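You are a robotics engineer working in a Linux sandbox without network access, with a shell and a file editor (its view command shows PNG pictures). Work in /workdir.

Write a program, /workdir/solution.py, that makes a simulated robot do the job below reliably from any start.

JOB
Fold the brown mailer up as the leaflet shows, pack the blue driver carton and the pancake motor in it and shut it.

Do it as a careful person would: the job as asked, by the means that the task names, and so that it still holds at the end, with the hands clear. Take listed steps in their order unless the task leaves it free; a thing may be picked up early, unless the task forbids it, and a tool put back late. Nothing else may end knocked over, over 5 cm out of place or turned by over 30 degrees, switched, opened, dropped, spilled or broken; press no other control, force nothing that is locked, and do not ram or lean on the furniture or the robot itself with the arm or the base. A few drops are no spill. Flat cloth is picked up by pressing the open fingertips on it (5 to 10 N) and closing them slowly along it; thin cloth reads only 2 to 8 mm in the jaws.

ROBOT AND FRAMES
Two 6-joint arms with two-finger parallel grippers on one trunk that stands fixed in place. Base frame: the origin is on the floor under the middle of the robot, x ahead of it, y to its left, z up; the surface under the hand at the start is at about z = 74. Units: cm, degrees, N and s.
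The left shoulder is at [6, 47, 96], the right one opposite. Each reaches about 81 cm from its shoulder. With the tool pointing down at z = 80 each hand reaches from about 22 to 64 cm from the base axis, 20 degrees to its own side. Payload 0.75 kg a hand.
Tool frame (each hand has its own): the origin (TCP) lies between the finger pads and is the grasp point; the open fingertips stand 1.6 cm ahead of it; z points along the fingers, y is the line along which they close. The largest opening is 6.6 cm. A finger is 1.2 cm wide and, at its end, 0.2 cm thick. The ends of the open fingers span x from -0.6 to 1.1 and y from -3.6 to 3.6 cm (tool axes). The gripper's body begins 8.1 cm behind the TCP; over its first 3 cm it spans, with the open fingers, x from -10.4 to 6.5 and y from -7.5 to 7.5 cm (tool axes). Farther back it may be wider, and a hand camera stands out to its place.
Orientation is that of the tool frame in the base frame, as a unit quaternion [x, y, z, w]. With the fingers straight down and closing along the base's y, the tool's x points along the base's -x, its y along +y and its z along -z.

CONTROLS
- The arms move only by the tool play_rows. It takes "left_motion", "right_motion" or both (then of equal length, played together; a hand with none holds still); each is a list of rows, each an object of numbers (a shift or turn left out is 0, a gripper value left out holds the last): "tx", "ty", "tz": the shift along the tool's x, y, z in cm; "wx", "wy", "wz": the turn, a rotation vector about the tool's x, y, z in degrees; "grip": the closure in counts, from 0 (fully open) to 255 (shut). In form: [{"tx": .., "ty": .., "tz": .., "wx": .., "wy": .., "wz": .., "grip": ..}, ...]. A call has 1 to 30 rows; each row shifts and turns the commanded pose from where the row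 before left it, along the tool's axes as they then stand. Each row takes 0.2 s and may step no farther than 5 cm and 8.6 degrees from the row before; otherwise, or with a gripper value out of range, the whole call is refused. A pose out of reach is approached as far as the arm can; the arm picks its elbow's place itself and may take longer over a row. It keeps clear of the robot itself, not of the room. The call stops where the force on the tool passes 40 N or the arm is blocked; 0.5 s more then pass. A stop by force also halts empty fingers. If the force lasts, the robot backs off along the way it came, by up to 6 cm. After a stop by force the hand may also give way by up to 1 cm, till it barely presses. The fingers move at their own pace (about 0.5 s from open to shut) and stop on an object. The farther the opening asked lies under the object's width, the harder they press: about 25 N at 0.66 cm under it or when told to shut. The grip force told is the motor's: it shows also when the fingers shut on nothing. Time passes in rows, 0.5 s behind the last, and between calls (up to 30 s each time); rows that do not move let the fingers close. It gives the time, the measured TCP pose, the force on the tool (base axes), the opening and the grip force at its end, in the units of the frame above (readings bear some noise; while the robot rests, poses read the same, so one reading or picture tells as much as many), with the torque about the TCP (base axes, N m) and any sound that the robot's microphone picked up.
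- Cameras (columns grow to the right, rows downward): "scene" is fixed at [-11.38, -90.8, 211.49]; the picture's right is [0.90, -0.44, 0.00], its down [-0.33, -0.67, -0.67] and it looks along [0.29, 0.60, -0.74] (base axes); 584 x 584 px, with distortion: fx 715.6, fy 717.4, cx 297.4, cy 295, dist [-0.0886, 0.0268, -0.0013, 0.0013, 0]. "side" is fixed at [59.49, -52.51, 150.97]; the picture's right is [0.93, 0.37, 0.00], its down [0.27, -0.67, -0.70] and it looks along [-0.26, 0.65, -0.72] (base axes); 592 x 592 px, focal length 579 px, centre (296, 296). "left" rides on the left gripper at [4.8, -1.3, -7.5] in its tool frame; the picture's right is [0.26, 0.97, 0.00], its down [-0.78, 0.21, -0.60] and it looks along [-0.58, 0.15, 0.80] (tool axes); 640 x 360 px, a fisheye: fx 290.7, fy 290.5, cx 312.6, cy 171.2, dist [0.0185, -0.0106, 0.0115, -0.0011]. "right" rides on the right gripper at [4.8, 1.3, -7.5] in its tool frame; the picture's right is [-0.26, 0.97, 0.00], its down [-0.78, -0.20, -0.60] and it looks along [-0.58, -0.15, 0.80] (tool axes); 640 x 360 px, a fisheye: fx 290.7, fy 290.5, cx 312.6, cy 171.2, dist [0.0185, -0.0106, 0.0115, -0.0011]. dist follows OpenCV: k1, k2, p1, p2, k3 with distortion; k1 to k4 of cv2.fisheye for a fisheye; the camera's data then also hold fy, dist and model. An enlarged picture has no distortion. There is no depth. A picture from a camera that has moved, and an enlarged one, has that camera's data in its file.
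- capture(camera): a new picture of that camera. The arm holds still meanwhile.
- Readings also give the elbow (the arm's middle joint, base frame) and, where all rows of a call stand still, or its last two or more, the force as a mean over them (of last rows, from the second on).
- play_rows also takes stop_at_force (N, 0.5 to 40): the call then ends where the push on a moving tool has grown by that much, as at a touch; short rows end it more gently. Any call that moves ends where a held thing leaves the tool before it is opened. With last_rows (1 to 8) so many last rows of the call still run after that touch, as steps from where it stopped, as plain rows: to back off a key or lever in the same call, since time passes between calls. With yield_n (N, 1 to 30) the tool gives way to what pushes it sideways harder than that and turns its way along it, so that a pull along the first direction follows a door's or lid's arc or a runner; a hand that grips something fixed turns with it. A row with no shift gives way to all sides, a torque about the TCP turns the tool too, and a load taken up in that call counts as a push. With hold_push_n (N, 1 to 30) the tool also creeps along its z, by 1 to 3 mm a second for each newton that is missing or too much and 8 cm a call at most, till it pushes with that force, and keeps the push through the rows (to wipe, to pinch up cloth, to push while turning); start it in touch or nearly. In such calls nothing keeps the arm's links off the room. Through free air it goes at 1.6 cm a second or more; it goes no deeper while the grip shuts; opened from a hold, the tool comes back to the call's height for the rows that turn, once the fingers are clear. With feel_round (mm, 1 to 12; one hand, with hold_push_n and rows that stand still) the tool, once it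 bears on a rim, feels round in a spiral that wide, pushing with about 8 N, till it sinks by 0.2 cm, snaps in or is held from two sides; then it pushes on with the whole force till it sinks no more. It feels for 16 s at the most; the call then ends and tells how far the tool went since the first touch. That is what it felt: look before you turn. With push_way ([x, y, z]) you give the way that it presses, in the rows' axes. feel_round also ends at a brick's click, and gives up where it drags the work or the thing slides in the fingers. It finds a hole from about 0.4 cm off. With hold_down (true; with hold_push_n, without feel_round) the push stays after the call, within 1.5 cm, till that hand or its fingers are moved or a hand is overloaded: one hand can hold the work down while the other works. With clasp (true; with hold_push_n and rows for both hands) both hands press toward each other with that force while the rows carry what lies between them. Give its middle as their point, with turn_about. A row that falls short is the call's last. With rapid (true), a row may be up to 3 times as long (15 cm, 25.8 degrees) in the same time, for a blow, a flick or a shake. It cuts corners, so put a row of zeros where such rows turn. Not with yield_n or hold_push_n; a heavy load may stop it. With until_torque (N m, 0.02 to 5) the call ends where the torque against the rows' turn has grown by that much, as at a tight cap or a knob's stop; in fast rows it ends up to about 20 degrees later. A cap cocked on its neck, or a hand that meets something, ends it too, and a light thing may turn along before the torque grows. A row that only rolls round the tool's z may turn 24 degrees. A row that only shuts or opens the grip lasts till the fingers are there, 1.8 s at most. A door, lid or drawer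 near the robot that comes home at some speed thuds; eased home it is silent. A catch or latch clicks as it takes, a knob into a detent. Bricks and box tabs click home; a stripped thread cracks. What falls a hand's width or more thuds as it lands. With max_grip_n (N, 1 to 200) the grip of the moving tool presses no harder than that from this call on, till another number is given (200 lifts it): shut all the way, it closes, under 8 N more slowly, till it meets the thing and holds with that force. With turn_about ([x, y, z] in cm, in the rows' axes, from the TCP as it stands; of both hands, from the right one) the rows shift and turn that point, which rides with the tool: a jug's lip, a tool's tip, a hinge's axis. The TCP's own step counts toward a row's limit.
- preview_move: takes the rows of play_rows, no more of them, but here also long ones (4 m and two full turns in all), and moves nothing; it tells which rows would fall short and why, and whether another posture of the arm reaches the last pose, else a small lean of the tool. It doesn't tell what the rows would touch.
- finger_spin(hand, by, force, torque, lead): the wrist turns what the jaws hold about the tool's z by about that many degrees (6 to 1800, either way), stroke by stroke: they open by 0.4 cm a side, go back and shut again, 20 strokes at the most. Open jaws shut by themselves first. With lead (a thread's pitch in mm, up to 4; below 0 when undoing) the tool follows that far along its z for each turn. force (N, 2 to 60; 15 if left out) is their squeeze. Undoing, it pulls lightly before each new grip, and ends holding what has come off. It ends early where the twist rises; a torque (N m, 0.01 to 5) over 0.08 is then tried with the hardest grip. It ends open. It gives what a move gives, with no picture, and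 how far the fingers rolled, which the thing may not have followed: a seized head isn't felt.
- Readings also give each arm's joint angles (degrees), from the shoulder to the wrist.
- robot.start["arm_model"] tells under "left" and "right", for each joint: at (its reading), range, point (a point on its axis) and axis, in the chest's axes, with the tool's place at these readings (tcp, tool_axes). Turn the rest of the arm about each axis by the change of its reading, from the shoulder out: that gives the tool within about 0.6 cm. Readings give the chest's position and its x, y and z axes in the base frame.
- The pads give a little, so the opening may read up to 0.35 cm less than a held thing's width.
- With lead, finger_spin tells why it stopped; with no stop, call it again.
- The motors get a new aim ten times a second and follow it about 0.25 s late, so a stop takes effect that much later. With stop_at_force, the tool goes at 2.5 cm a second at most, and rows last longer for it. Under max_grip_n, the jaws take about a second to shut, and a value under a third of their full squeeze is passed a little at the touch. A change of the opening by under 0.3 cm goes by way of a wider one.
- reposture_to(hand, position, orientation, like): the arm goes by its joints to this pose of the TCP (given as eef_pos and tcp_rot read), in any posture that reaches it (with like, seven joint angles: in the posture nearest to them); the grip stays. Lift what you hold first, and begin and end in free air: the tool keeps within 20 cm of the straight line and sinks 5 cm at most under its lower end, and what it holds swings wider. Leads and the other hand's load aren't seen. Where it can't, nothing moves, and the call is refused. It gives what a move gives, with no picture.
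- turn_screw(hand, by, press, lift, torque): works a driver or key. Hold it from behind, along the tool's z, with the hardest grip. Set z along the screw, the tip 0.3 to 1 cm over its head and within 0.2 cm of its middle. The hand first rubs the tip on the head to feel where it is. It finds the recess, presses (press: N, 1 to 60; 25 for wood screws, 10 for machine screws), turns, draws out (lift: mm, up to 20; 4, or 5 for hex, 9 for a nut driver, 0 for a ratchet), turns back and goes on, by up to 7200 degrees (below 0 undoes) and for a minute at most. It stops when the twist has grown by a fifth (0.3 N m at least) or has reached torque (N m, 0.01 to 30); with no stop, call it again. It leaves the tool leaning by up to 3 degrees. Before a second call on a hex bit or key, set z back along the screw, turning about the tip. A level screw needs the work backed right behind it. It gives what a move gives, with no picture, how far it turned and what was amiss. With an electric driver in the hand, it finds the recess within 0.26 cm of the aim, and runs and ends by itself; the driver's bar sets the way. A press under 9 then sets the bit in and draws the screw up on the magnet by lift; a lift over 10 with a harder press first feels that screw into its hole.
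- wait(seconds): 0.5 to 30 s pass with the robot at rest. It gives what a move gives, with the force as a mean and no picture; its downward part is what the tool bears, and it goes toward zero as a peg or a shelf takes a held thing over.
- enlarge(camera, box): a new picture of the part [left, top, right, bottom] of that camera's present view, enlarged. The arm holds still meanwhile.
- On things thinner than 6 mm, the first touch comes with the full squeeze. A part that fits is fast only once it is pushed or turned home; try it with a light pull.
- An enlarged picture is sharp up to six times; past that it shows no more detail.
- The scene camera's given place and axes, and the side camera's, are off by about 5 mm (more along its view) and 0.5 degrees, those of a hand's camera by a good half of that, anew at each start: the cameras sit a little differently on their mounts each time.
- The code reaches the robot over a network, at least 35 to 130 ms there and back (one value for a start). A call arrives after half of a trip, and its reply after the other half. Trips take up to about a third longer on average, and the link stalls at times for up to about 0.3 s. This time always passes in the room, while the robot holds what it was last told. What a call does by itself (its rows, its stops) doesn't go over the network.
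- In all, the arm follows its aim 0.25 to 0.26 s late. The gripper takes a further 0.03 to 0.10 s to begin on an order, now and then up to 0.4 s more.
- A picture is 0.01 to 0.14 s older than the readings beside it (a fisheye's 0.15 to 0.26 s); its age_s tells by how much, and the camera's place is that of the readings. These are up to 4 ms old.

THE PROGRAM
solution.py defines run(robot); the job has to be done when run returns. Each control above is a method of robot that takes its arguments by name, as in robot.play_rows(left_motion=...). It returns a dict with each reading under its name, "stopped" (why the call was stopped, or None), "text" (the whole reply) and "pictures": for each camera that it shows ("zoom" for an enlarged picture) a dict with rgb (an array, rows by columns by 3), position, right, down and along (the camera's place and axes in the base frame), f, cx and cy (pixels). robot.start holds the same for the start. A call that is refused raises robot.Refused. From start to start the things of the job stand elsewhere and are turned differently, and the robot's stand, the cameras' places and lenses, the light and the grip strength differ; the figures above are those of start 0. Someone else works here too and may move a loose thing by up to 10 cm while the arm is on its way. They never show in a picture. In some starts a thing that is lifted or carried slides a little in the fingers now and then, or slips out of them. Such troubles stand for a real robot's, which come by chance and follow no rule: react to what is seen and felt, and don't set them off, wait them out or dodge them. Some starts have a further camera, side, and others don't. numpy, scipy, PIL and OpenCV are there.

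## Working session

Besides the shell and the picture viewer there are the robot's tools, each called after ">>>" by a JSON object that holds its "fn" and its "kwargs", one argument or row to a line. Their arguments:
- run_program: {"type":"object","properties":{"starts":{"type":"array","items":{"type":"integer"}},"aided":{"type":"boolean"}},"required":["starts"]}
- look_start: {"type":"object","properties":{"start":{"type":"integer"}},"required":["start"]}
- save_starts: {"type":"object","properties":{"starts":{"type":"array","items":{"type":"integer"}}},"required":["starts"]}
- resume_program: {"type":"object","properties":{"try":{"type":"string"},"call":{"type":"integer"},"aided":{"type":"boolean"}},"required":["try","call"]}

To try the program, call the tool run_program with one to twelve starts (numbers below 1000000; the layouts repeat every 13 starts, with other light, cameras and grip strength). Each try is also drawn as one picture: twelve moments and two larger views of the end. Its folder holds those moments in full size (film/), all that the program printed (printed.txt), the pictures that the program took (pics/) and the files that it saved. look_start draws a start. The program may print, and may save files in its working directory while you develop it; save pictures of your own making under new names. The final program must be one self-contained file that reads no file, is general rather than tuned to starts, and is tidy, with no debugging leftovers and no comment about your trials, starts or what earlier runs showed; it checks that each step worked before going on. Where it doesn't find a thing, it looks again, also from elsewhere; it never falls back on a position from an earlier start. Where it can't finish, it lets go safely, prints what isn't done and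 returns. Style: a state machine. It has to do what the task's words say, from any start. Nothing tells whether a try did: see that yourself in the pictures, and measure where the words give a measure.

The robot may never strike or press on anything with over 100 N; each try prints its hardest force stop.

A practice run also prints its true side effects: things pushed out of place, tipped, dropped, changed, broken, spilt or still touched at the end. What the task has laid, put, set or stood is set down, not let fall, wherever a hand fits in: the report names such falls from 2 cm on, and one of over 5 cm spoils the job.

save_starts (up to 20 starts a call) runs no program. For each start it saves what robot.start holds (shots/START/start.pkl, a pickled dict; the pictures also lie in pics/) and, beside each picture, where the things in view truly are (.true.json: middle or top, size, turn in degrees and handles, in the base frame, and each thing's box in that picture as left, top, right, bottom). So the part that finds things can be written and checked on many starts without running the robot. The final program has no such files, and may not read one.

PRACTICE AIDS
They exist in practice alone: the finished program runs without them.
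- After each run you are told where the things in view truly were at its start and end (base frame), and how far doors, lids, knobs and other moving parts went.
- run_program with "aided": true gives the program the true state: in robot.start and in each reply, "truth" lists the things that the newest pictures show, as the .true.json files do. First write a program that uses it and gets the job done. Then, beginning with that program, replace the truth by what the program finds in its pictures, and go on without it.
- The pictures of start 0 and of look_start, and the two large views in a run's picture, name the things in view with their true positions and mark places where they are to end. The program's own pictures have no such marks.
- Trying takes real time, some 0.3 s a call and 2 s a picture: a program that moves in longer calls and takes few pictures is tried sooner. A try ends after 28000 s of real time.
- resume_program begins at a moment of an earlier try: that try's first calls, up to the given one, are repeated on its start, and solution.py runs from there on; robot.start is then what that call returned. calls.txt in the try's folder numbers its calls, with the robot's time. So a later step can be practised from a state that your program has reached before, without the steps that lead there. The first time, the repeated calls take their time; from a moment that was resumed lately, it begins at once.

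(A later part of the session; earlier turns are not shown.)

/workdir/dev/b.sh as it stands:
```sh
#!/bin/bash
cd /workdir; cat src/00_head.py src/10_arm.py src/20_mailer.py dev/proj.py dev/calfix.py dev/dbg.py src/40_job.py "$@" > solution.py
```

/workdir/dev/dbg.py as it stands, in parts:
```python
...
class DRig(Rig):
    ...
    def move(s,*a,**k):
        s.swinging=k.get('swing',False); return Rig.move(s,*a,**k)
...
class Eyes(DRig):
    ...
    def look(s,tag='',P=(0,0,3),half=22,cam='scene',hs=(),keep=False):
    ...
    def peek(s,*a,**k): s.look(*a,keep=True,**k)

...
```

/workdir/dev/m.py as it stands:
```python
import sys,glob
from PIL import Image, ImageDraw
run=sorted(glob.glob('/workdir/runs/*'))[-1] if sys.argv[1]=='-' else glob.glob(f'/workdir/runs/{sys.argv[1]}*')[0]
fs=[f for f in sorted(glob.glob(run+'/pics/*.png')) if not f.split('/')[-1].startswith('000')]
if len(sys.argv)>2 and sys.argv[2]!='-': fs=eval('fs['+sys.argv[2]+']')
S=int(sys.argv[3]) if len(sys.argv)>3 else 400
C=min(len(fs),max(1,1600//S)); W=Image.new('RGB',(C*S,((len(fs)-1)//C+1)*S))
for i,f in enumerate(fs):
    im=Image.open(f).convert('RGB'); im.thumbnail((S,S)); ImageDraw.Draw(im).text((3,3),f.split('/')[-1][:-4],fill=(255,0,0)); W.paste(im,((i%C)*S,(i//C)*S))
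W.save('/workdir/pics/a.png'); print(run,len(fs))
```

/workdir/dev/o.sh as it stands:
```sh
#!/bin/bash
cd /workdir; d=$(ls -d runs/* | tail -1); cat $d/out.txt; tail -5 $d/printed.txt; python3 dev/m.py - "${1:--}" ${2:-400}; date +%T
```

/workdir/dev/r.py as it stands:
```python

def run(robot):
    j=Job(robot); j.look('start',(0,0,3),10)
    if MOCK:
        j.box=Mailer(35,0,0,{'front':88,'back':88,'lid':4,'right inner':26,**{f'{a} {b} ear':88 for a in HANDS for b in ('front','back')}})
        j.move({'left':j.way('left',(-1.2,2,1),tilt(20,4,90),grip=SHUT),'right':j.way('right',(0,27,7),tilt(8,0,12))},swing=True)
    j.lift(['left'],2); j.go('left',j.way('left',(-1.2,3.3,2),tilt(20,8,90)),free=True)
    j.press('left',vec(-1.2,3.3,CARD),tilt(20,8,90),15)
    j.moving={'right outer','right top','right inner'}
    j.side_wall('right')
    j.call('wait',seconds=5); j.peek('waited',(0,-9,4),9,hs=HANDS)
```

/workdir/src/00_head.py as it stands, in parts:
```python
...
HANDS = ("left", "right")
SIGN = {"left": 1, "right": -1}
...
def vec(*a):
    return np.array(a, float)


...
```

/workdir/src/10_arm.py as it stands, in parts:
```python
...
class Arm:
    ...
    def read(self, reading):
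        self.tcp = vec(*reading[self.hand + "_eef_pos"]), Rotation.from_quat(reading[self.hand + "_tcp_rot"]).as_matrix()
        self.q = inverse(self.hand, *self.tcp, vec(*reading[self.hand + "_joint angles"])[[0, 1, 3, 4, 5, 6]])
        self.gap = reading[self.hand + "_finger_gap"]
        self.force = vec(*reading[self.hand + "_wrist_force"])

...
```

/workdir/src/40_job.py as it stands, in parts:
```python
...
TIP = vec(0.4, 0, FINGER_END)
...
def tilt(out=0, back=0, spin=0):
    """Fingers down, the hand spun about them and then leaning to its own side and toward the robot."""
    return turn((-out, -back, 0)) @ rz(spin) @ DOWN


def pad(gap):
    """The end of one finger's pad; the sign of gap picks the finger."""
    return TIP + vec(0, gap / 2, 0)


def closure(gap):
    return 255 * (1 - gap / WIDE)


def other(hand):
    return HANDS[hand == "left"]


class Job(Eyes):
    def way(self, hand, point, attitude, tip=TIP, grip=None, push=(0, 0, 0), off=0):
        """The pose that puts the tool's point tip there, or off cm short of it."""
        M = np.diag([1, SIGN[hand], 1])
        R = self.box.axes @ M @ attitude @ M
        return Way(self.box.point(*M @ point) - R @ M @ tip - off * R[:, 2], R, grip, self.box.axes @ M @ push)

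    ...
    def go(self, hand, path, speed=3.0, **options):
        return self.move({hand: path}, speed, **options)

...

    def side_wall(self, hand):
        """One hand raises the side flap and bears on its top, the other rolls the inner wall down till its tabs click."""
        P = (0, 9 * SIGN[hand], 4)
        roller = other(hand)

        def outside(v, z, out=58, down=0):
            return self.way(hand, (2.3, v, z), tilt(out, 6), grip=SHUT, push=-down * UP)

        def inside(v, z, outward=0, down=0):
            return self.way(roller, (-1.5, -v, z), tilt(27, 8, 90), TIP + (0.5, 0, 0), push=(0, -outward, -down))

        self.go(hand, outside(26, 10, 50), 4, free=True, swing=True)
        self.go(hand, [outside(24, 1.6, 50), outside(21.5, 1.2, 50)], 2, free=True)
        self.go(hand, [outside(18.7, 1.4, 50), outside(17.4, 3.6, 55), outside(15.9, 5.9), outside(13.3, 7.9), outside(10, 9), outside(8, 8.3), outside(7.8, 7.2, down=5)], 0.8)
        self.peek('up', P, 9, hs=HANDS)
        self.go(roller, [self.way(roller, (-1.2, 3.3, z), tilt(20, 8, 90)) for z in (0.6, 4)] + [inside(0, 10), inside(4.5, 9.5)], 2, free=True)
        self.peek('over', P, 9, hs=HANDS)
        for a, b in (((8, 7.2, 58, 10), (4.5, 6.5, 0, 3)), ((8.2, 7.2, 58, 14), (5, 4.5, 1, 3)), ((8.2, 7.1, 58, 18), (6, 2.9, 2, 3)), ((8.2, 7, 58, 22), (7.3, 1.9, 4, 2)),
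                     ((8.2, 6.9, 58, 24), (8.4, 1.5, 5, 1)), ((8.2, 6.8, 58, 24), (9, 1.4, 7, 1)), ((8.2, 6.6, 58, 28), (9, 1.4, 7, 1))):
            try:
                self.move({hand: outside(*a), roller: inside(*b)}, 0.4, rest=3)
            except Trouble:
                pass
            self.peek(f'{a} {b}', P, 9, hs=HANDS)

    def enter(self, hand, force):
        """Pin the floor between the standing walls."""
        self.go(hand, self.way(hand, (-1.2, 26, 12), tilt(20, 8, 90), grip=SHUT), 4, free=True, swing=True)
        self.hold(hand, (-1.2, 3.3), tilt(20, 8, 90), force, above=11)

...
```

```bash
cd /workdir && dev/o.sh - 400 | sed -E 's/Lbe=[^R]*//'
```

```text
[1 346s] start | box [35.4, 1.1, 74.1] 1.0 t0 B=78.4 F=79.5 Rbe=88.8 Rfe=90.5 Ri=25.4 Rw=1.5 Rt=0.9
[5 352s] pressed [-1.12  3.24  0.5 ] | l e=[ 0.08 -0.05  0.19] F=[-4  6 23] 
[9 362s] up | l e=[ 0.1  -0.06  0.19] F=[-2  5 23] | r e=[ 0.2  -0.18 -0.12] F=[-2 -3  7] | box [35.2, 1.5, 74.1] 1.0 t0 B=76.9 F=79.4 Rbe=88.8 Rfe=90.5 Ri=92.0 Ro=81.0 Rt=13.7
[11 366s] over | l e=[ 0.16  0.18 -0.27] F=[-5  7  1] | r e=[ 0.18 -0.16 -0.17] F=[-1 -2  7] | box [35.2, 1.5, 74.1] 1.0 t0 B=76.9 F=79.4 Rbe=88.8 Rfe=90.5 Ri=94.4 Ro=81.4 Rt=12.3
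[13 369s] (8, 7.2, 58, 10) (4.5, 6.5, 0, 3) | l e=[-0.3   0.23 -0.64] F=[1 0 2] | r e=[ 0.2  -0.36 -0.3 ] F=[6 3 2] | box [35.2, 1.5, 74.1] 1.0 t0 B=76.9 F=79.4 Rbe=87.5 Rfe=90.5 Ri=99.5 Ro=77.8 Rt=11.8
[15 371s] (8.2, 7.2, 58, 14) (5, 4.5, 1, 3) | l e=[-0.16  0.09 -0.49] F=[-3  5  3] | r e=[-0.01 -0.36 -0.27] F=[7 4 4] | box [35.1, 1.5, 74.2] 1.0 t0 B=77.0 F=79.4 Rbe=85.4 Rfe=90.5 Ri=101.3 Ro=76.1 Rt=10.1
[17 374s] (8.2, 7.1, 58, 18) (6, 2.9, 2, 3) | l e=[-0.16  0.15 -0.57] F=[-4 10  4] | r e=[ 0.   -0.38 -0.25] F=[-1 -1 20] | box [35.1, 1.5, 74.2] 1.0 t0 B=77.3 F=79.4 Rbe=85.5 Rfe=90.5 Ri=102.2 Ro=76.2 Rt=9.7
[19 376s] (8.2, 7, 58, 22) (7.3, 1.9, 4, 2) | l e=[ 0.04  0.63 -0.61] F=[-7 19  4] | r e=[ 0.1  -0.57 -0.2 ] F=[-1 -6 28] | box [34.5, 1.0, 74.2] 5.0 t0 B=77.9 F=79.5 Rbe=85.8 Rfe=90.7 Ri=103.6 Ro=76.7 Rt=8.9
[21 378s] (8.2, 6.9, 58, 24) (8.4, 1.5, 5, 1) | l e=[-0.25  0.23 -0.34] F=[-7 19  5] | r e=[ 0.55 -0.98 -0.17] F=[-5 -8 29] | box [33.1, -0.7, 74.2] 18.0 t1 B=78.4 F=79.8 Rbe=86.0 Rfe=90.8 Ri=104.2 Ro=77.0 Rt=8.8
[23 380s] (8.2, 6.8, 58, 24) (9, 1.4, 7, 1) | l e=[-0.44  0.07 -0.37] F=[-6 17  3] | r e=[ 0.68 -1.13 -0.13] F=[ -6 -10  31] | box [32.3, -1.8, 74.2] 25.0 t0 B=78.8 F=80.2 Rbe=86.2 Rfe=90.8 Ri=104.9 Ro=77.3 Rt=8.4
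STOP 24 stopped in row 4 (right hand): the force on the tool passed its limit at 40 N (the readings are from after the
[25 381s] (8.2, 6.6, 58, 28) (9, 1.4, 7, 1) | l e=[0. 0. 0.] F=[ 0 -1  0] | r e=[0. 0. 0.] F=[-2 -1  2] | box [32.3, -1.9, 74.2] 26.0 t0 B=79.0 F=80.4 Rbe=86.3 Rfe=90.8 Ri=104.8 Ro=77.4 Rt=8.5
[27 387s] waited | l e=[-0.    0.01 -0.02] F=[ 1 -2  1] | r e=[0.03 0.   0.08] F=[-2  0  1] | box [32.3, -1.9, 74.1] 26.0 t0 B=78.7 F=79.8 Rbe=86.2 Rfe=90.2 Ri=104.4 Ro=77.1 Rt=8.4
/workdir/runs/069_start7 12
23:39:54
```

View /workdir/pics/a.png

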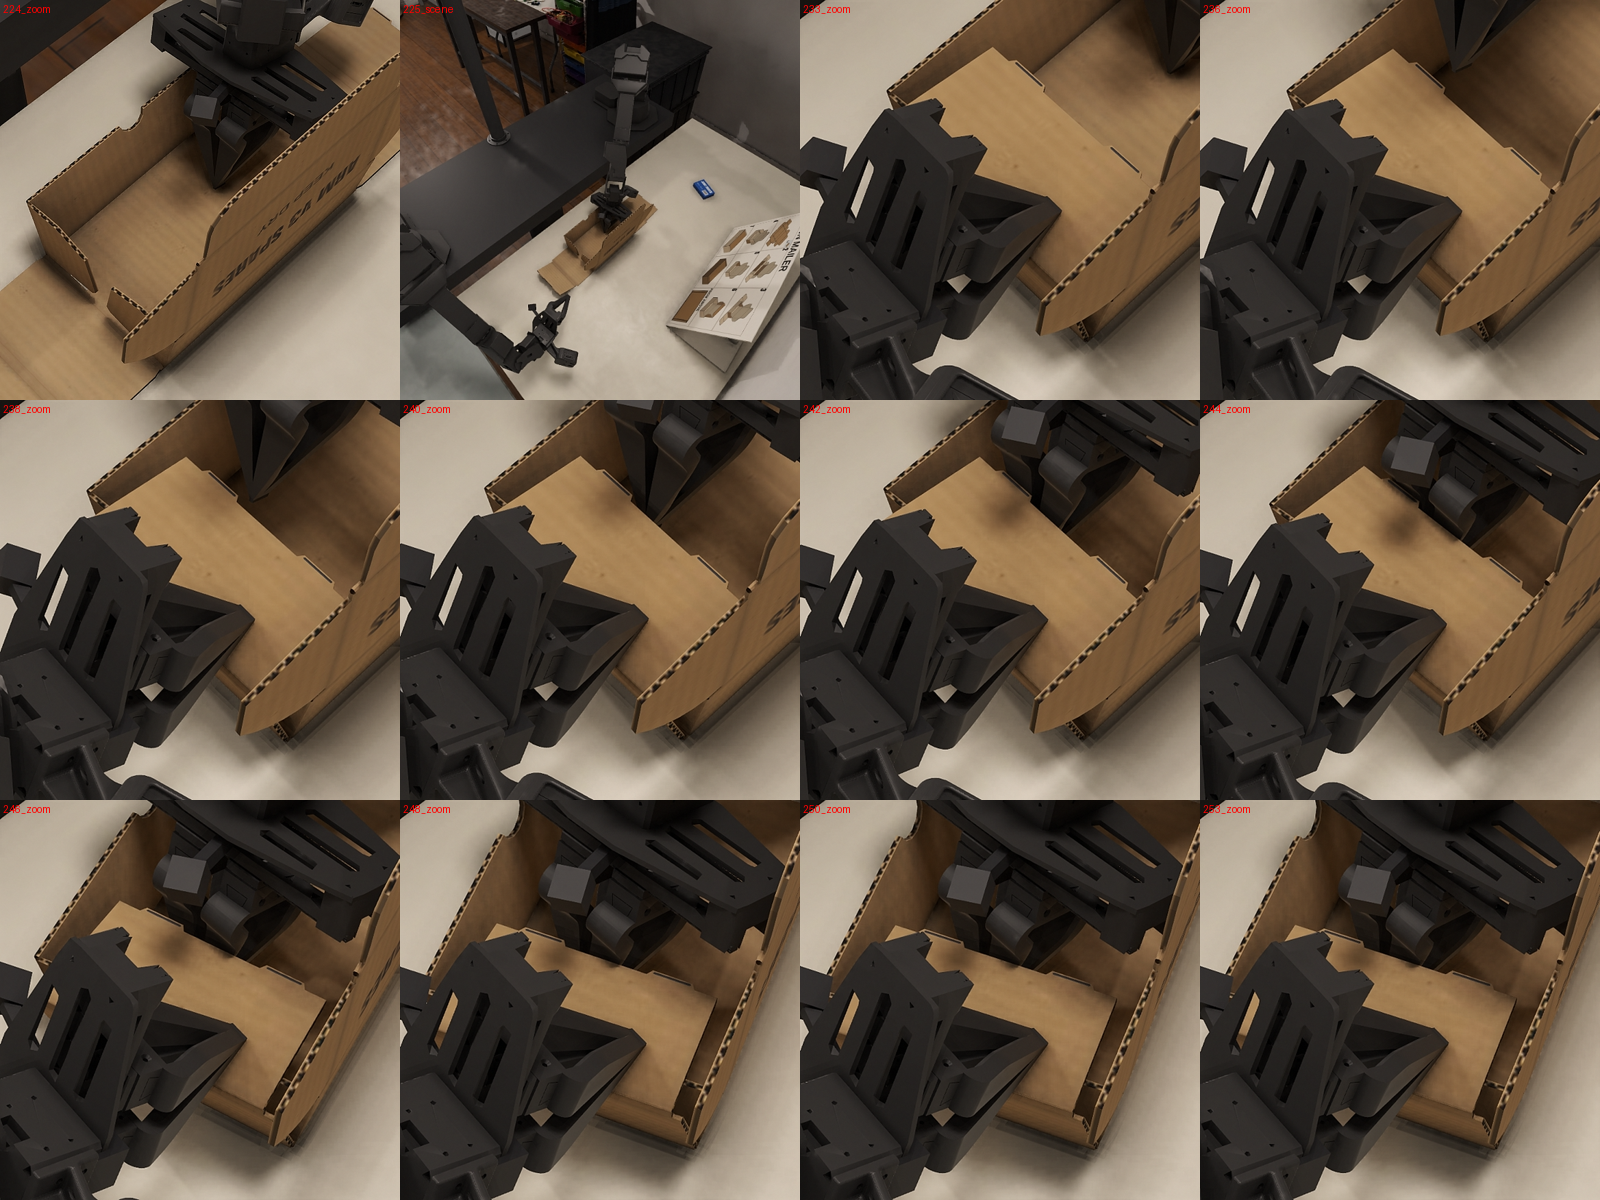

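```bash
cd /workdir && python3 - <<'E'
s=open('src/40_job.py').read()
a=s.index('    def side_wall'); b=s.index('    def enter')
s=s[:a]+'''    def side_wall(self, hand):
        """One hand raises the side flap and backs it, the other rolls the inner wall down till its tabs click."""
        P = (0, 9 * SIGN[hand], 4)
        roller = other(hand)

        def outside(v, z, out=62, gap=3.2, down=0, inward=0):
            return self.way(hand, (2.3, v, z), tilt(out, 6), pad(-gap), closure(gap), vec(0, -inward, -down))

        def inside(v, z, outward=0, down=0):
            return self.way(roller, (-1.5, -v, z), tilt(27, 8, 90), TIP + (0.5, 0, 0), push=(0, -outward, -down))

        self.go(hand, outside(26, 10, 50, 0), 4, free=True, swing=True)
        self.go(hand, [outside(24, 1.6, 50, 0), outside(21.5, 1.2, 50, 0)], 2, free=True)
        self.go(hand, [outside(18.7, 1.4, 50, 0), outside(17.4, 3.6, 55, 0), outside(15.9, 5.9, 58, 0), outside(13.3, 7.9), outside(10, 9), outside(7.6, 8.6), outside(8.2, 7.3, down=5)], 0.8)
        self.peek('up', P, 9, hs=HANDS)
        self.go(roller, [self.way(roller, (-1.2, 3.3, z), tilt(20, 8, 90)) for z in (0.6, 4)] + [inside(0, 10), inside(6.2, 9.8)], 2, free=True)
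        self.peek('over', P, 9, hs=HANDS)
        for a, b in (((8.2, 7.3, 62, 3.2, 5), (6.2, 6.5, 0, 3)), ((8.2, 7, 62, 3.2, 8), (6.3, 4.8, 1, 3)), ((8.3, 6.7, 62, 3.2, 12, 2), (7.2, 3.1, 2, 3)), ((8.3, 6.5, 62, 3.2, 15, 4), (8.3, 2.1, 4, 2)),
                     ((8.3, 6.4, 62, 3.2, 18, 5), (9.1, 1.8, 5, 1)), ((8.3, 6.3, 62, 3.2, 22, 7), (9.1, 1.3, 7, 1)), ((8.3, 6.2, 62, 3.2, 26, 7), (9.1, 1.3, 7, 1))):
            try:
                self.move({hand: outside(*a), roller: inside(*b)}, 0.4, rest=3)
            except Trouble:
                pass
            self.peek(f'{a} {b}', P, 9, hs=HANDS)

'''+s[b:]
open('src/40_job.py','w').write(s)
E
dev/b.sh dev/r.py; python3 dev/mock.py | grep -v '^\[' | tail -20
```

```text
1  [ 55  39  94  17  30 131] [ 30  14 122  11  41  34] l tips-left wing 1.1; l fingers-left wing 0.6; l tips-left back ear 1.2; l rail-lid 0.0; l rail-tuck 0.0; l rail-left wing 0.0; l fingers-left front ear 1.1; l tips-floor 0.5
2 lift:511 [ 55  37  94  16  32 133] l rail-lid 0.1; l rail-left wing 0.4
3  [ 55  35  99  11  25 136] l rail-lid 0.5; l rail-left wing 0.6
5 press:505 [ 55  38  99  12  23 135] l rail-front 0.7
7 side_wall:701 [ 17  34 128  98  45 -73] r rail-table 0.9
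8 side_wall:702 [ 32  36 119 112  49 -68] r rail-table 1.0
9 side_wall:704 [ 60  37  81  11  35 142] l rail-lid 0.7; l rail-left wing 0.7
13 side_wall:709 [ 61  48  76  12  29 142] [ 32  37 118 113  49 -70] hands 1.9
14 side_wall:709 [ 62  49  74  11  29 143] [ 32  37 118 113  50 -70] hands 1.5
15 side_wall:709 [ 62  50  74  12  29 143] [ 32  37 118 113  50 -70] hands 1.4; l d405-front 0.6
16 side_wall:709 [ 62  50  74  12  29 143] [ 32  37 118 113  50 -70] l d405-front 0.6; hands 1.4
time 45 calls 17
```

>>> {"fn": "resume_program", "kwargs": {
  "try": "061_start7",
  "call": 176,
  "aided": true
}}

```text
start 7: the program ran to its end; ended at 387 s after 27 calls; force stops 0; side effects: spares box right side is still touched; spares box right roll is still touched; spares box right inner is still touched; picture: runs/070_start7/film.png
truly, at the start (base frame, cm): brown mailer middle [30.1, 9.2, 74.1], turned -80.0 degrees; blue driver carton middle [46.9, 43.0, 74.9], turned -20.0 degrees; brown mailer inside top [30.5, 9.3, 74.3], turned -80.0 degrees; pancake motor middle [35.3, -25.2, 74.9], turned -84.0 degrees; brown mailer left lid wing middle [45.8, 23.3, 74.1], turned to 0.0 degrees (shut 90.0, open 0.0); brown mailer right outer wall middle [32.4, -3.6, 74.1], turned to -0.0 degrees (shut 90.0, open 0.0); brown mailer right front ear middle [23.5, -4.3, 74.1], turned to -0.0 degrees (shut 90.0, open 0.0); brown mailer right wall top middle [33.0, -7.0, 74.1], turned to 0.0 degrees (shut 90.0, open 0.0); brown mailer left back ear middle [36.7, 22.7, 74.1], turned to 0.0 degrees (shut 90.0, open 0.0); brown mailer right inner wall middle [33.7, -10.4, 74.1], turned to 0.0 degrees (shut 90.0, open 0.0); brown mailer front wall middle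 [21.2, 7.6, 74.1], turned to 0.0 degrees (shut 90.0, open 0.0); brown mailer right back ear middle [41.0, -1.1, 74.1], turned to 0.0 degrees (shut 90.0, open 0.0); brown mailer left inner wall middle [26.5, 28.8, 74.1], turned to 0.0 degrees (shut 90.0, open 0.0); brown mailer left wall top middle [27.2, 25.4, 74.1], turned to 0.0 degrees (shut 90.0, open 0.0); brown mailer back wall middle [39.0, 10.8, 74.1], turned to -0.0 degrees (shut 90.0, open 0.0); brown mailer left outer wall middle [27.8, 22.0, 74.1], turned to -0.0 degrees (shut 90.0, open 0.0)
truly, at the end (base frame, cm): brown mailer middle [34.4, 0.4, 74.8], turned -83.0 degrees; blue driver carton middle [46.9, 43.0, 74.9], turned -20.0 degrees; brown mailer inside top [34.8, 0.5, 74.9], turned -83.0 degrees; pancake motor middle [35.1, -42.9, 74.9], turned -84.0 degrees; brown mailer right back ear middle [39.3, -8.7, 77.5], turned to 89.9 degrees (shut 90.0, open 0.0); brown mailer right front ear middle [31.9, -9.7, 77.5], turned to 89.9 degrees (shut 90.0, open 0.0); brown mailer right inner wall middle [35.6, -8.9, 77.7], turned to 118.9 degrees (shut 90.0, open 0.0); brown mailer right wall top middle [35.7, -9.4, 80.6], turned to 60.1 degrees (shut 90.0, open 0.0); brown mailer right outer wall middle [35.7, -9.5, 77.3], turned to 90.4 degrees (shut 90.0, open 0.0); brown mailer right lid wing middle [43.0, -10.4, 86.1], turned to 1.4 degrees (shut 90.0, open 0.0); brown mailer front wall middle [28.2, -0.6, 77.9], turned to 82.0 degrees (shut 90.0, open 0.0); brown mailer back wall middle [40.7, 1.0, 77.9], turned to 82.0 degrees (shut 90.0, open 0.0); brown mailer lid middle [41.6, 0.5, 86.7], turned to 4.0 degrees (shut 90.0, open 0.0); brown mailer left front ear middle [29.6, 9.1, 78.8],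 turned to 89.4 degrees (shut 90.0, open 0.0); brown mailer left back ear middle [36.9, 10.2, 78.8], turned to 86.3 degrees (shut 90.0, open 0.0); brown mailer tuck flap middle [42.3, 0.0, 95.2], turned to 0.3 degrees (shut 90.0, open 0.0)
truly, parts that move: brown mailer left lid wing turns from 90 (shut) to 0 (open) degrees: 0 at the start, 0 to 1 on the way, 1 at the end; brown mailer right outer wall turns from 90 (shut) to 0 (open) degrees: -0 at the start, -0 to 90.4 on the way, 90.4 at the end; brown mailer right front ear turns from 90 (shut) to 0 (open) degrees: -0 at the start, -0 to 90.9 on the way, 89.9 at the end; brown mailer right wall top turns from 90 (shut) to 0 (open) degrees: 0 at the start, 0 to 60.1 on the way, 60.1 at the end; brown mailer left back ear turns from 90 (shut) to 0 (open) degrees: 0 at the start, 0 to 86.3 on the way, 86.3 at the end; brown mailer right inner wall turns from 90 (shut) to 0 (open) degrees: 0 at the start, 0 to 124.1 on the way, 118.9 at the end; brown mailer front wall turns from 90 (shut) to 0 (open) degrees: 0 at the start, 0 to 82 on the way, 82 at the end; brown mailer right back ear turns from 90 (shut) to 0 (open) degrees: 0 at the start, 0 to 89.9 on the way, 89.9 at the end
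```

```bash
cd /workdir && dev/o.sh 2: 400 | sed -E 's/Lbe=[^R]*//'
```

```text
[1 346s] start | box [35.4, 1.1, 74.1] 1.0 t0 B=78.4 F=79.5 Rbe=88.8 Rfe=90.5 Ri=25.4 Rw=1.5 Rt=0.9
[5 352s] pressed [-1.14  3.28  0.5 ] | l e=[ 0.05 -0.02  0.19] F=[-4  7 24] 
[9 362s] up | l e=[ 0.07 -0.04  0.18] F=[-3  5 25] | r e=[0.22 0.   0.31] F=[ 3  1 10] | box [35.3, 1.5, 74.1] 1.0 t0 B=77.3 F=79.3 Rbe=89.0 Rfe=90.7 Ri=61.0 Ro=88.1 Rt=13.6
[11 366s] over | l e=[ 0.18  0.17 -0.29] F=[-6  8  1] | r e=[ 0.18 -0.13  0.07] F=[2 0 7] | box [35.3, 1.5, 74.1] 1.0 t0 B=77.3 F=79.3 Rbe=88.9 Rfe=90.7 Ri=73.2 Ro=86.4 Rt=13.6
[13 369s] (8.2, 7.3, 62, 3.2, 5) (6.2, 6.5, 0, 3) | l e=[-0.16  0.17 -0.45] F=[ 0 -1  4] | r e=[-0.05 -0.33 -0.47] F=[2 1 4] | box [35.2, 1.5, 74.1] 1.0 t0 B=76.8 F=79.3 Rbe=88.9 Rfe=90.6 Ri=101.9 Ro=85.5 Rt=12.4
[15 371s] (8.2, 7, 62, 3.2, 8) (6.3, 4.8, 1, 3) | l e=[-0.14  0.02  0.06] F=[-4  6 10] | r e=[-0.03 -0.27 -0.51] F=[-2  0  7] | box [35.3, 1.3, 74.1] 0.0 t0 B=77.5 F=79.5 Rbe=89.0 Rfe=90.2 Ri=119.9 Ro=88.1 Rt=7.1
[17 374s] (8.3, 6.7, 62, 3.2, 12, 2) (7.2, 3.1, 2, 3) | l e=[-0.15 -0.26  0.34] F=[-4  9 10] | r e=[-0.07 -0.23 -0.4 ] F=[-4 -6 15] | box [35.3, 1.0, 74.4] 0.0 t1 B=78.4 F=79.5 Rbe=89.7 Rfe=89.7 Ri=124.0 Ro=90.1 Rt=26.4
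[19 376s] (8.3, 6.5, 62, 3.2, 15, 4) (8.3, 2.1, 4, 2) | l e=[-0.04 -0.41  0.91] F=[-6 14 13] | r e=[ 0.24 -0.54 -0.34] F=[ -4 -10  19] | box [34.7, 0.5, 74.6] 5.0 t3 B=79.5 F=79.9 Rbe=89.7 Rfe=89.6 Ri=121.8 Ro=90.1 Rt=39.2
[21 378s] (8.3, 6.4, 62, 3.2, 18, 5) (9.1, 1.8, 5, 1) | l e=[0.18 0.11 0.04] F=[-2 10  5] | r e=[ 0.27 -0.6  -0.33] F=[ -5 -11  22] | box [34.6, 0.4, 74.7] 6.0 t3 B=80.4 F=80.5 Rbe=89.8 Rfe=89.8 Ri=122.0 Ro=90.3 Rt=45.6
[23 380s] (8.3, 6.3, 62, 3.2, 22, 7) (9.1, 1.3, 7, 1) | l e=[ 0.12 -0.23  0.15] F=[-2 11  5] | r e=[ 0.28 -0.58 -0.29] F=[ -3 -10  24] | box [34.5, 0.3, 74.8] 7.0 t4 B=81.0 F=81.0 Rbe=89.9 Rfe=89.9 Ri=122.1 Ro=90.3 Rt=50.1
[25 381s] (8.3, 6.2, 62, 3.2, 26, 7) (9.1, 1.3, 7, 1) | l e=[-0.38 -0.51  0.15] F=[-3 12  4] | r e=[ 0.26 -0.53 -0.26] F=[-1 -9 28] | box [34.5, 0.4, 74.7] 7.0 t3 B=81.4 F=81.4 Rbe=89.9 Rfe=89.9 Ri=121.1 Ro=90.4 Rt=53.9
[27 387s] waited | l e=[-0.76 -0.85  0.18] F=[-3  8  3] | r e=[ 0.25 -0.44 -0.35] F=[-2 -8 27] | box [34.4, 0.4, 74.8] 7.0 t4 B=82.0 F=82.0 Rbe=89.9 Rfe=89.9 Ri=118.9 Ro=90.4 Rt=60.0
/workdir/runs/070_start7 10
23:45:12
```

View /workdir/pics/a.png

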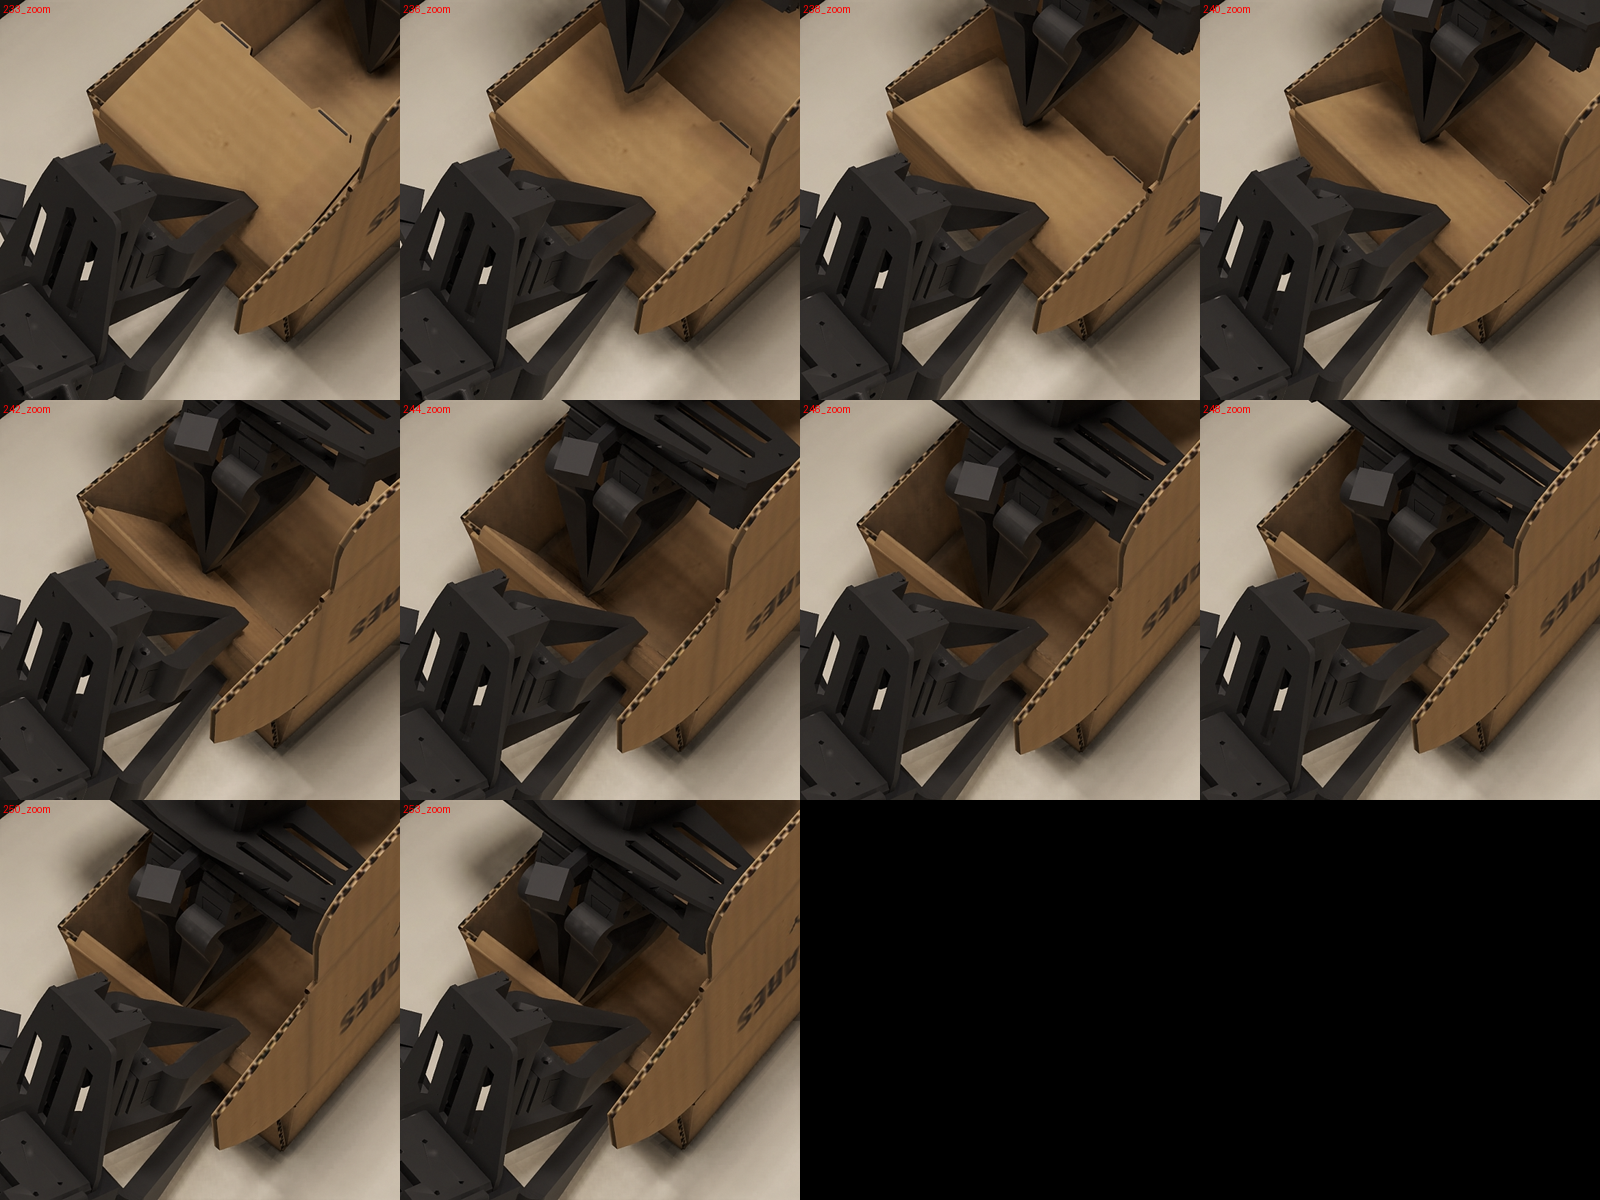

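```bash
cd /workdir && python3 - <<'E'
s=open('src/40_job.py').read()
a=s.index('        for a, b in (((8.2, 7.3, 62'); b=s.index('    def enter')
s=s[:a]+'''        self.move({hand: [outside(8.2, 7.3, down=5), outside(8.2, 7, down=8), outside(8.3, 6.9, down=8, inward=2), outside(8.3, 6.9, down=8, inward=5), outside(8.3, 6.9, down=5, inward=8)],
                   roller: [inside(6.2, 6.5, 0, 3), inside(6.3, 4.8, 1, 3), inside(7.2, 3.1, 2, 3), inside(8.3, 2.1, 5, 3), inside(9, 1.5, 8, 3)]}, 0.4, rest=3)
        self.peek('rolled', P, 9, hs=HANDS)
        self.move({hand: outside(8.3, 6.9, down=3, inward=5), roller: inside(9, 0.75, 6, 15)}, 0.3, rest=3)
        self.look('floor', P, 9, hs=HANDS)
        self.go(hand, [outside(8.6, 7.8), outside(11, 9), outside(11, 9, gap=0), outside(8.6, 8, 58, 0)], 1.5, free=True)
        self.peek('off', P, 9, hs=HANDS)
        for down in (10, 18, 24, 30, 34):
            try:
                self.go(hand, outside(8.6, 6.8, 58, 0, down), 0.4, rest=10)
            except Trouble:
                break
            self.peek(f'{down}', P, 9, hs=HANDS)

'''+s[b:]
open('src/40_job.py','w').write(s)
E
dev/b.sh dev/r.py; python3 dev/mock.py | grep -v '^\[' | tail -7
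```

```text
12 side_wall:711 [ 34  30 118 106  43 -60] hands 1.1
13 side_wall:715 [ 34  32 118 108  43 -62] hands 1.2
14 side_wall:715 [ 34  32 118 108  43 -62] hands 1.4
15 side_wall:715 [ 34  32 118 108  43 -62] hands 1.4
16 side_wall:715 [ 34  32 118 108  43 -62] hands 1.4
17 side_wall:715 [ 34  32 118 108  43 -62] hands 1.4
time 57 calls 18
```

>>> {"fn": "resume_program", "kwargs": {
  "try": "061_start7",
  "call": 176,
  "aided": true
}}

```text
start 7: the program ran to its end; ended at 398 s after 28 calls; force stops 1, the hardest at 42 N; side effects: spares box is still touched; spares box right inner is still touched; picture: runs/071_start7/film.png
truly, at the start (base frame, cm): brown mailer middle [30.1, 9.2, 74.1], turned -80.0 degrees; blue driver carton middle [46.9, 43.0, 74.9], turned -20.0 degrees; brown mailer inside top [30.5, 9.3, 74.3], turned -80.0 degrees; pancake motor middle [35.3, -25.2, 74.9], turned -84.0 degrees; brown mailer left lid wing middle [45.8, 23.3, 74.1], turned to 0.0 degrees (shut 90.0, open 0.0); brown mailer right outer wall middle [32.4, -3.6, 74.1], turned to -0.0 degrees (shut 90.0, open 0.0); brown mailer right front ear middle [23.5, -4.3, 74.1], turned to -0.0 degrees (shut 90.0, open 0.0); brown mailer right wall top middle [33.0, -7.0, 74.1], turned to 0.0 degrees (shut 90.0, open 0.0); brown mailer left back ear middle [36.7, 22.7, 74.1], turned to 0.0 degrees (shut 90.0, open 0.0); brown mailer right inner wall middle [33.7, -10.4, 74.1], turned to 0.0 degrees (shut 90.0, open 0.0); brown mailer front wall middle [21.2, 7.6, 74.1], turned to 0.0 degrees (shut 90.0, open 0.0); brown mailer right back ear middle [41.0, -1.1, 74.1], turned to 0.0 degrees (shut 90.0, open 0.0); brown mailer left inner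 wall middle [26.5, 28.8, 74.1], turned to 0.0 degrees (shut 90.0, open 0.0); brown mailer left wall top middle [27.2, 25.4, 74.1], turned to 0.0 degrees (shut 90.0, open 0.0); brown mailer back wall middle [39.0, 10.8, 74.1], turned to -0.0 degrees (shut 90.0, open 0.0); brown mailer left outer wall middle [27.8, 22.0, 74.1], turned to -0.0 degrees (shut 90.0, open 0.0)
truly, at the end (base frame, cm): brown mailer middle [33.0, -1.8, 74.1], turned -66.0 degrees; blue driver carton middle [46.9, 43.0, 74.9], turned -20.0 degrees; brown mailer inside top [33.3, -1.6, 74.3], turned -66.0 degrees; pancake motor middle [35.1, -42.9, 74.9], turned -84.0 degrees; brown mailer right wall top middle [36.9, -10.7, 80.7], turned to 38.1 degrees (shut 90.0, open 0.0); brown mailer right inner wall middle [36.2, -9.0, 78.3], turned to 111.9 degrees (shut 90.0, open 0.0); brown mailer right back ear middle [40.4, -8.9, 77.6], turned to 89.4 degrees (shut 90.0, open 0.0); brown mailer right outer wall middle [37.0, -10.8, 77.3], turned to 89.3 degrees (shut 90.0, open 0.0); brown mailer right front ear middle [33.3, -12.1, 77.6], turned to 89.4 degrees (shut 90.0, open 0.0); brown mailer right lid wing middle [44.6, -8.7, 86.1], turned to 1.4 degrees (shut 90.0, open 0.0); brown mailer front wall middle [27.0, -4.4, 77.2], turned to 79.3 degrees (shut 90.0, open 0.0); brown mailer back wall middle [38.9, 0.8, 77.3], turned to 79.0 degrees (shut 90.0, open 0.0); brown mailer lid middle [40.1, 1.4, 86.0], turned to 3.5 degrees (shut 90.0, open 0.0); brown mailer left front ear middle [25.6, 5.3, 77.6], turned to 89.4 degrees (shut 90.0, open 0.0); brown mailer left back ear middle [32.6, 8.6, 77.6], turned to 86.2 degrees (shut 90.0, open 0.0); brown mailer tuck flap middle [41.2, 1.8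, 94.5], turned to 0.3 degrees (shut 90.0, open 0.0)
truly, parts that move: brown mailer left lid wing turns from 90 (shut) to 0 (open) degrees: 0 at the start, 0 to 1 on the way, 1 at the end; brown mailer right outer wall turns from 90 (shut) to 0 (open) degrees: -0 at the start, -0 to 91.4 on the way, 89.3 at the end; brown mailer right front ear turns from 90 (shut) to 0 (open) degrees: -0 at the start, -0 to 95.9 on the way, 89.4 at the end; brown mailer right wall top turns from 90 (shut) to 0 (open) degrees: 0 at the start, 0 to 43.3 on the way, 38.1 at the end; brown mailer left back ear turns from 90 (shut) to 0 (open) degrees: 0 at the start, 0 to 86.3 on the way, 86.2 at the end; brown mailer right inner wall turns from 90 (shut) to 0 (open) degrees: 0 at the start, 0 to 115.1 on the way, 111.9 at the end; brown mailer front wall turns from 90 (shut) to 0 (open) degrees: 0 at the start, 0 to 79.5 on the way, 79.3 at the end; brown mailer right back ear turns from 90 (shut) to 0 (open) degrees: 0 at the start, 0 to 94.4 on the way, 89.4 at the end
```

```bash
cd /workdir && dev/o.sh 4: 400 | sed -E 's/Lbe=[^R]*//'
```

```text
[1 346s] start | box [35.4, 1.1, 74.1] 1.0 t0 B=78.4 F=79.5 Rbe=88.8 Rfe=90.5 Ri=25.4 Rw=1.5 Rt=0.9
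[5 352s] pressed [-1.14  3.22  0.48] | l e=[ 0.05 -0.07  0.18] F=[-4  6 25] 
[9 362s] up | l e=[ 0.07 -0.09  0.18] F=[-3  5 24] | r e=[0.13 0.05 0.37] F=[ 2  0 11] | box [35.3, 1.3, 74.1] 1.0 t0 B=75.6 F=79.1 Rbe=94.1 Rfe=95.5 Ri=54.3 Ro=91.3 Rt=12.2
[11 366s] over | l e=[ 0.17  0.26 -0.32] F=[-5  8  2] | r e=[ 0.1  -0.04  0.18] F=[2 0 9] | box [35.3, 1.3, 74.1] 1.0 t0 B=75.5 F=79.0 Rbe=89.8 Rfe=90.7 Ri=62.8 Ro=89.9 Rt=12.8
[13 372s] rolled | l e=[ 0.22 -0.77  1.62] F=[-8 20 19] | r e=[ 1.09 -1.28 -0.37] F=[  0 -14   8] | box [33.0, -1.6, 74.1] 23.0 t0 B=76.5 F=79.0 Rbe=89.4 Rfe=89.6 Ri=114.9 Ro=89.6 Rt=33.5
[15 375s] floor | l e=[ 0.18 -0.81  1.15] F=[-4 12 23] | r e=[ 1.1  -1.29 -0.38] F=[  4 -11   4] | box [33.0, -1.7, 74.1] 23.0 t0 B=77.6 F=79.3 Rbe=89.4 Rfe=89.5 Ri=115.0 Ro=89.6 Rt=41.0
[17 378s] off | l e=[-0.1  -0.43  0.02] F=[ 0  6 17] | r e=[0.02 0.05 0.17] F=[ 1  0 -6] | box [32.9, -1.7, 74.1] 24.0 t0 B=78.2 F=79.3 Rbe=89.4 Rfe=89.5 Ri=113.1 Ro=89.4 Rt=37.0
[19 381s] 10 | l e=[-0.07 -0.43 -0.  ] F=[-1  5 17] | r e=[-0.08 -0.09  0.17] F=[-8 -8 21] | box [32.9, -1.7, 74.1] 24.0 t0 B=78.6 F=79.3 Rbe=89.4 Rfe=89.5 Ri=111.7 Ro=89.3 Rt=38.6
[21 384s] 18 | l e=[-0.06 -0.43 -0.  ] F=[-1  6 16] | r e=[-0.06 -0.07  0.15] F=[-7 -7 28] | box [32.9, -1.7, 74.1] 24.0 t0 B=78.8 F=79.3 Rbe=89.3 Rfe=89.4 Ri=110.6 Ro=89.3 Rt=39.8
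[23 388s] 24 | l e=[-0.05 -0.43 -0.01] F=[ 1  4 16] | r e=[-0.04 -0.06  0.13] F=[-3 -4 32] | box [32.9, -1.7, 74.1] 24.0 t0 B=78.9 F=79.3 Rbe=89.3 Rfe=89.4 Ri=109.1 Ro=89.2 Rt=41.3
[25 391s] 30 | l e=[-0.04 -0.46 -0.  ] F=[ 0  4 16] | r e=[-0.05 -0.06  0.1 ] F=[-2 -3 37] | box [32.9, -1.7, 74.1] 24.0 t0 B=78.9 F=79.3 Rbe=89.3 Rfe=89.3 Ri=107.2 Ro=89.1 Rt=43.3
STOP 26 stopped in row 2 (right hand): the force on the tool passed its limit at 42 N (the readings are from after the
[28 397s] waited | l e=[ 0.01 -0.02  0.02] F=[0 1 0] | r e=[-0.   -0.02 -0.13] F=[-1  0  2] | box [33.0, -1.8, 74.1] 24.0 t0 B=79.0 F=79.3 Rbe=89.4 Rfe=89.4 Ri=111.9 Ro=89.3 Rt=38.1
/workdir/runs/071_start7 8
23:48:30
```

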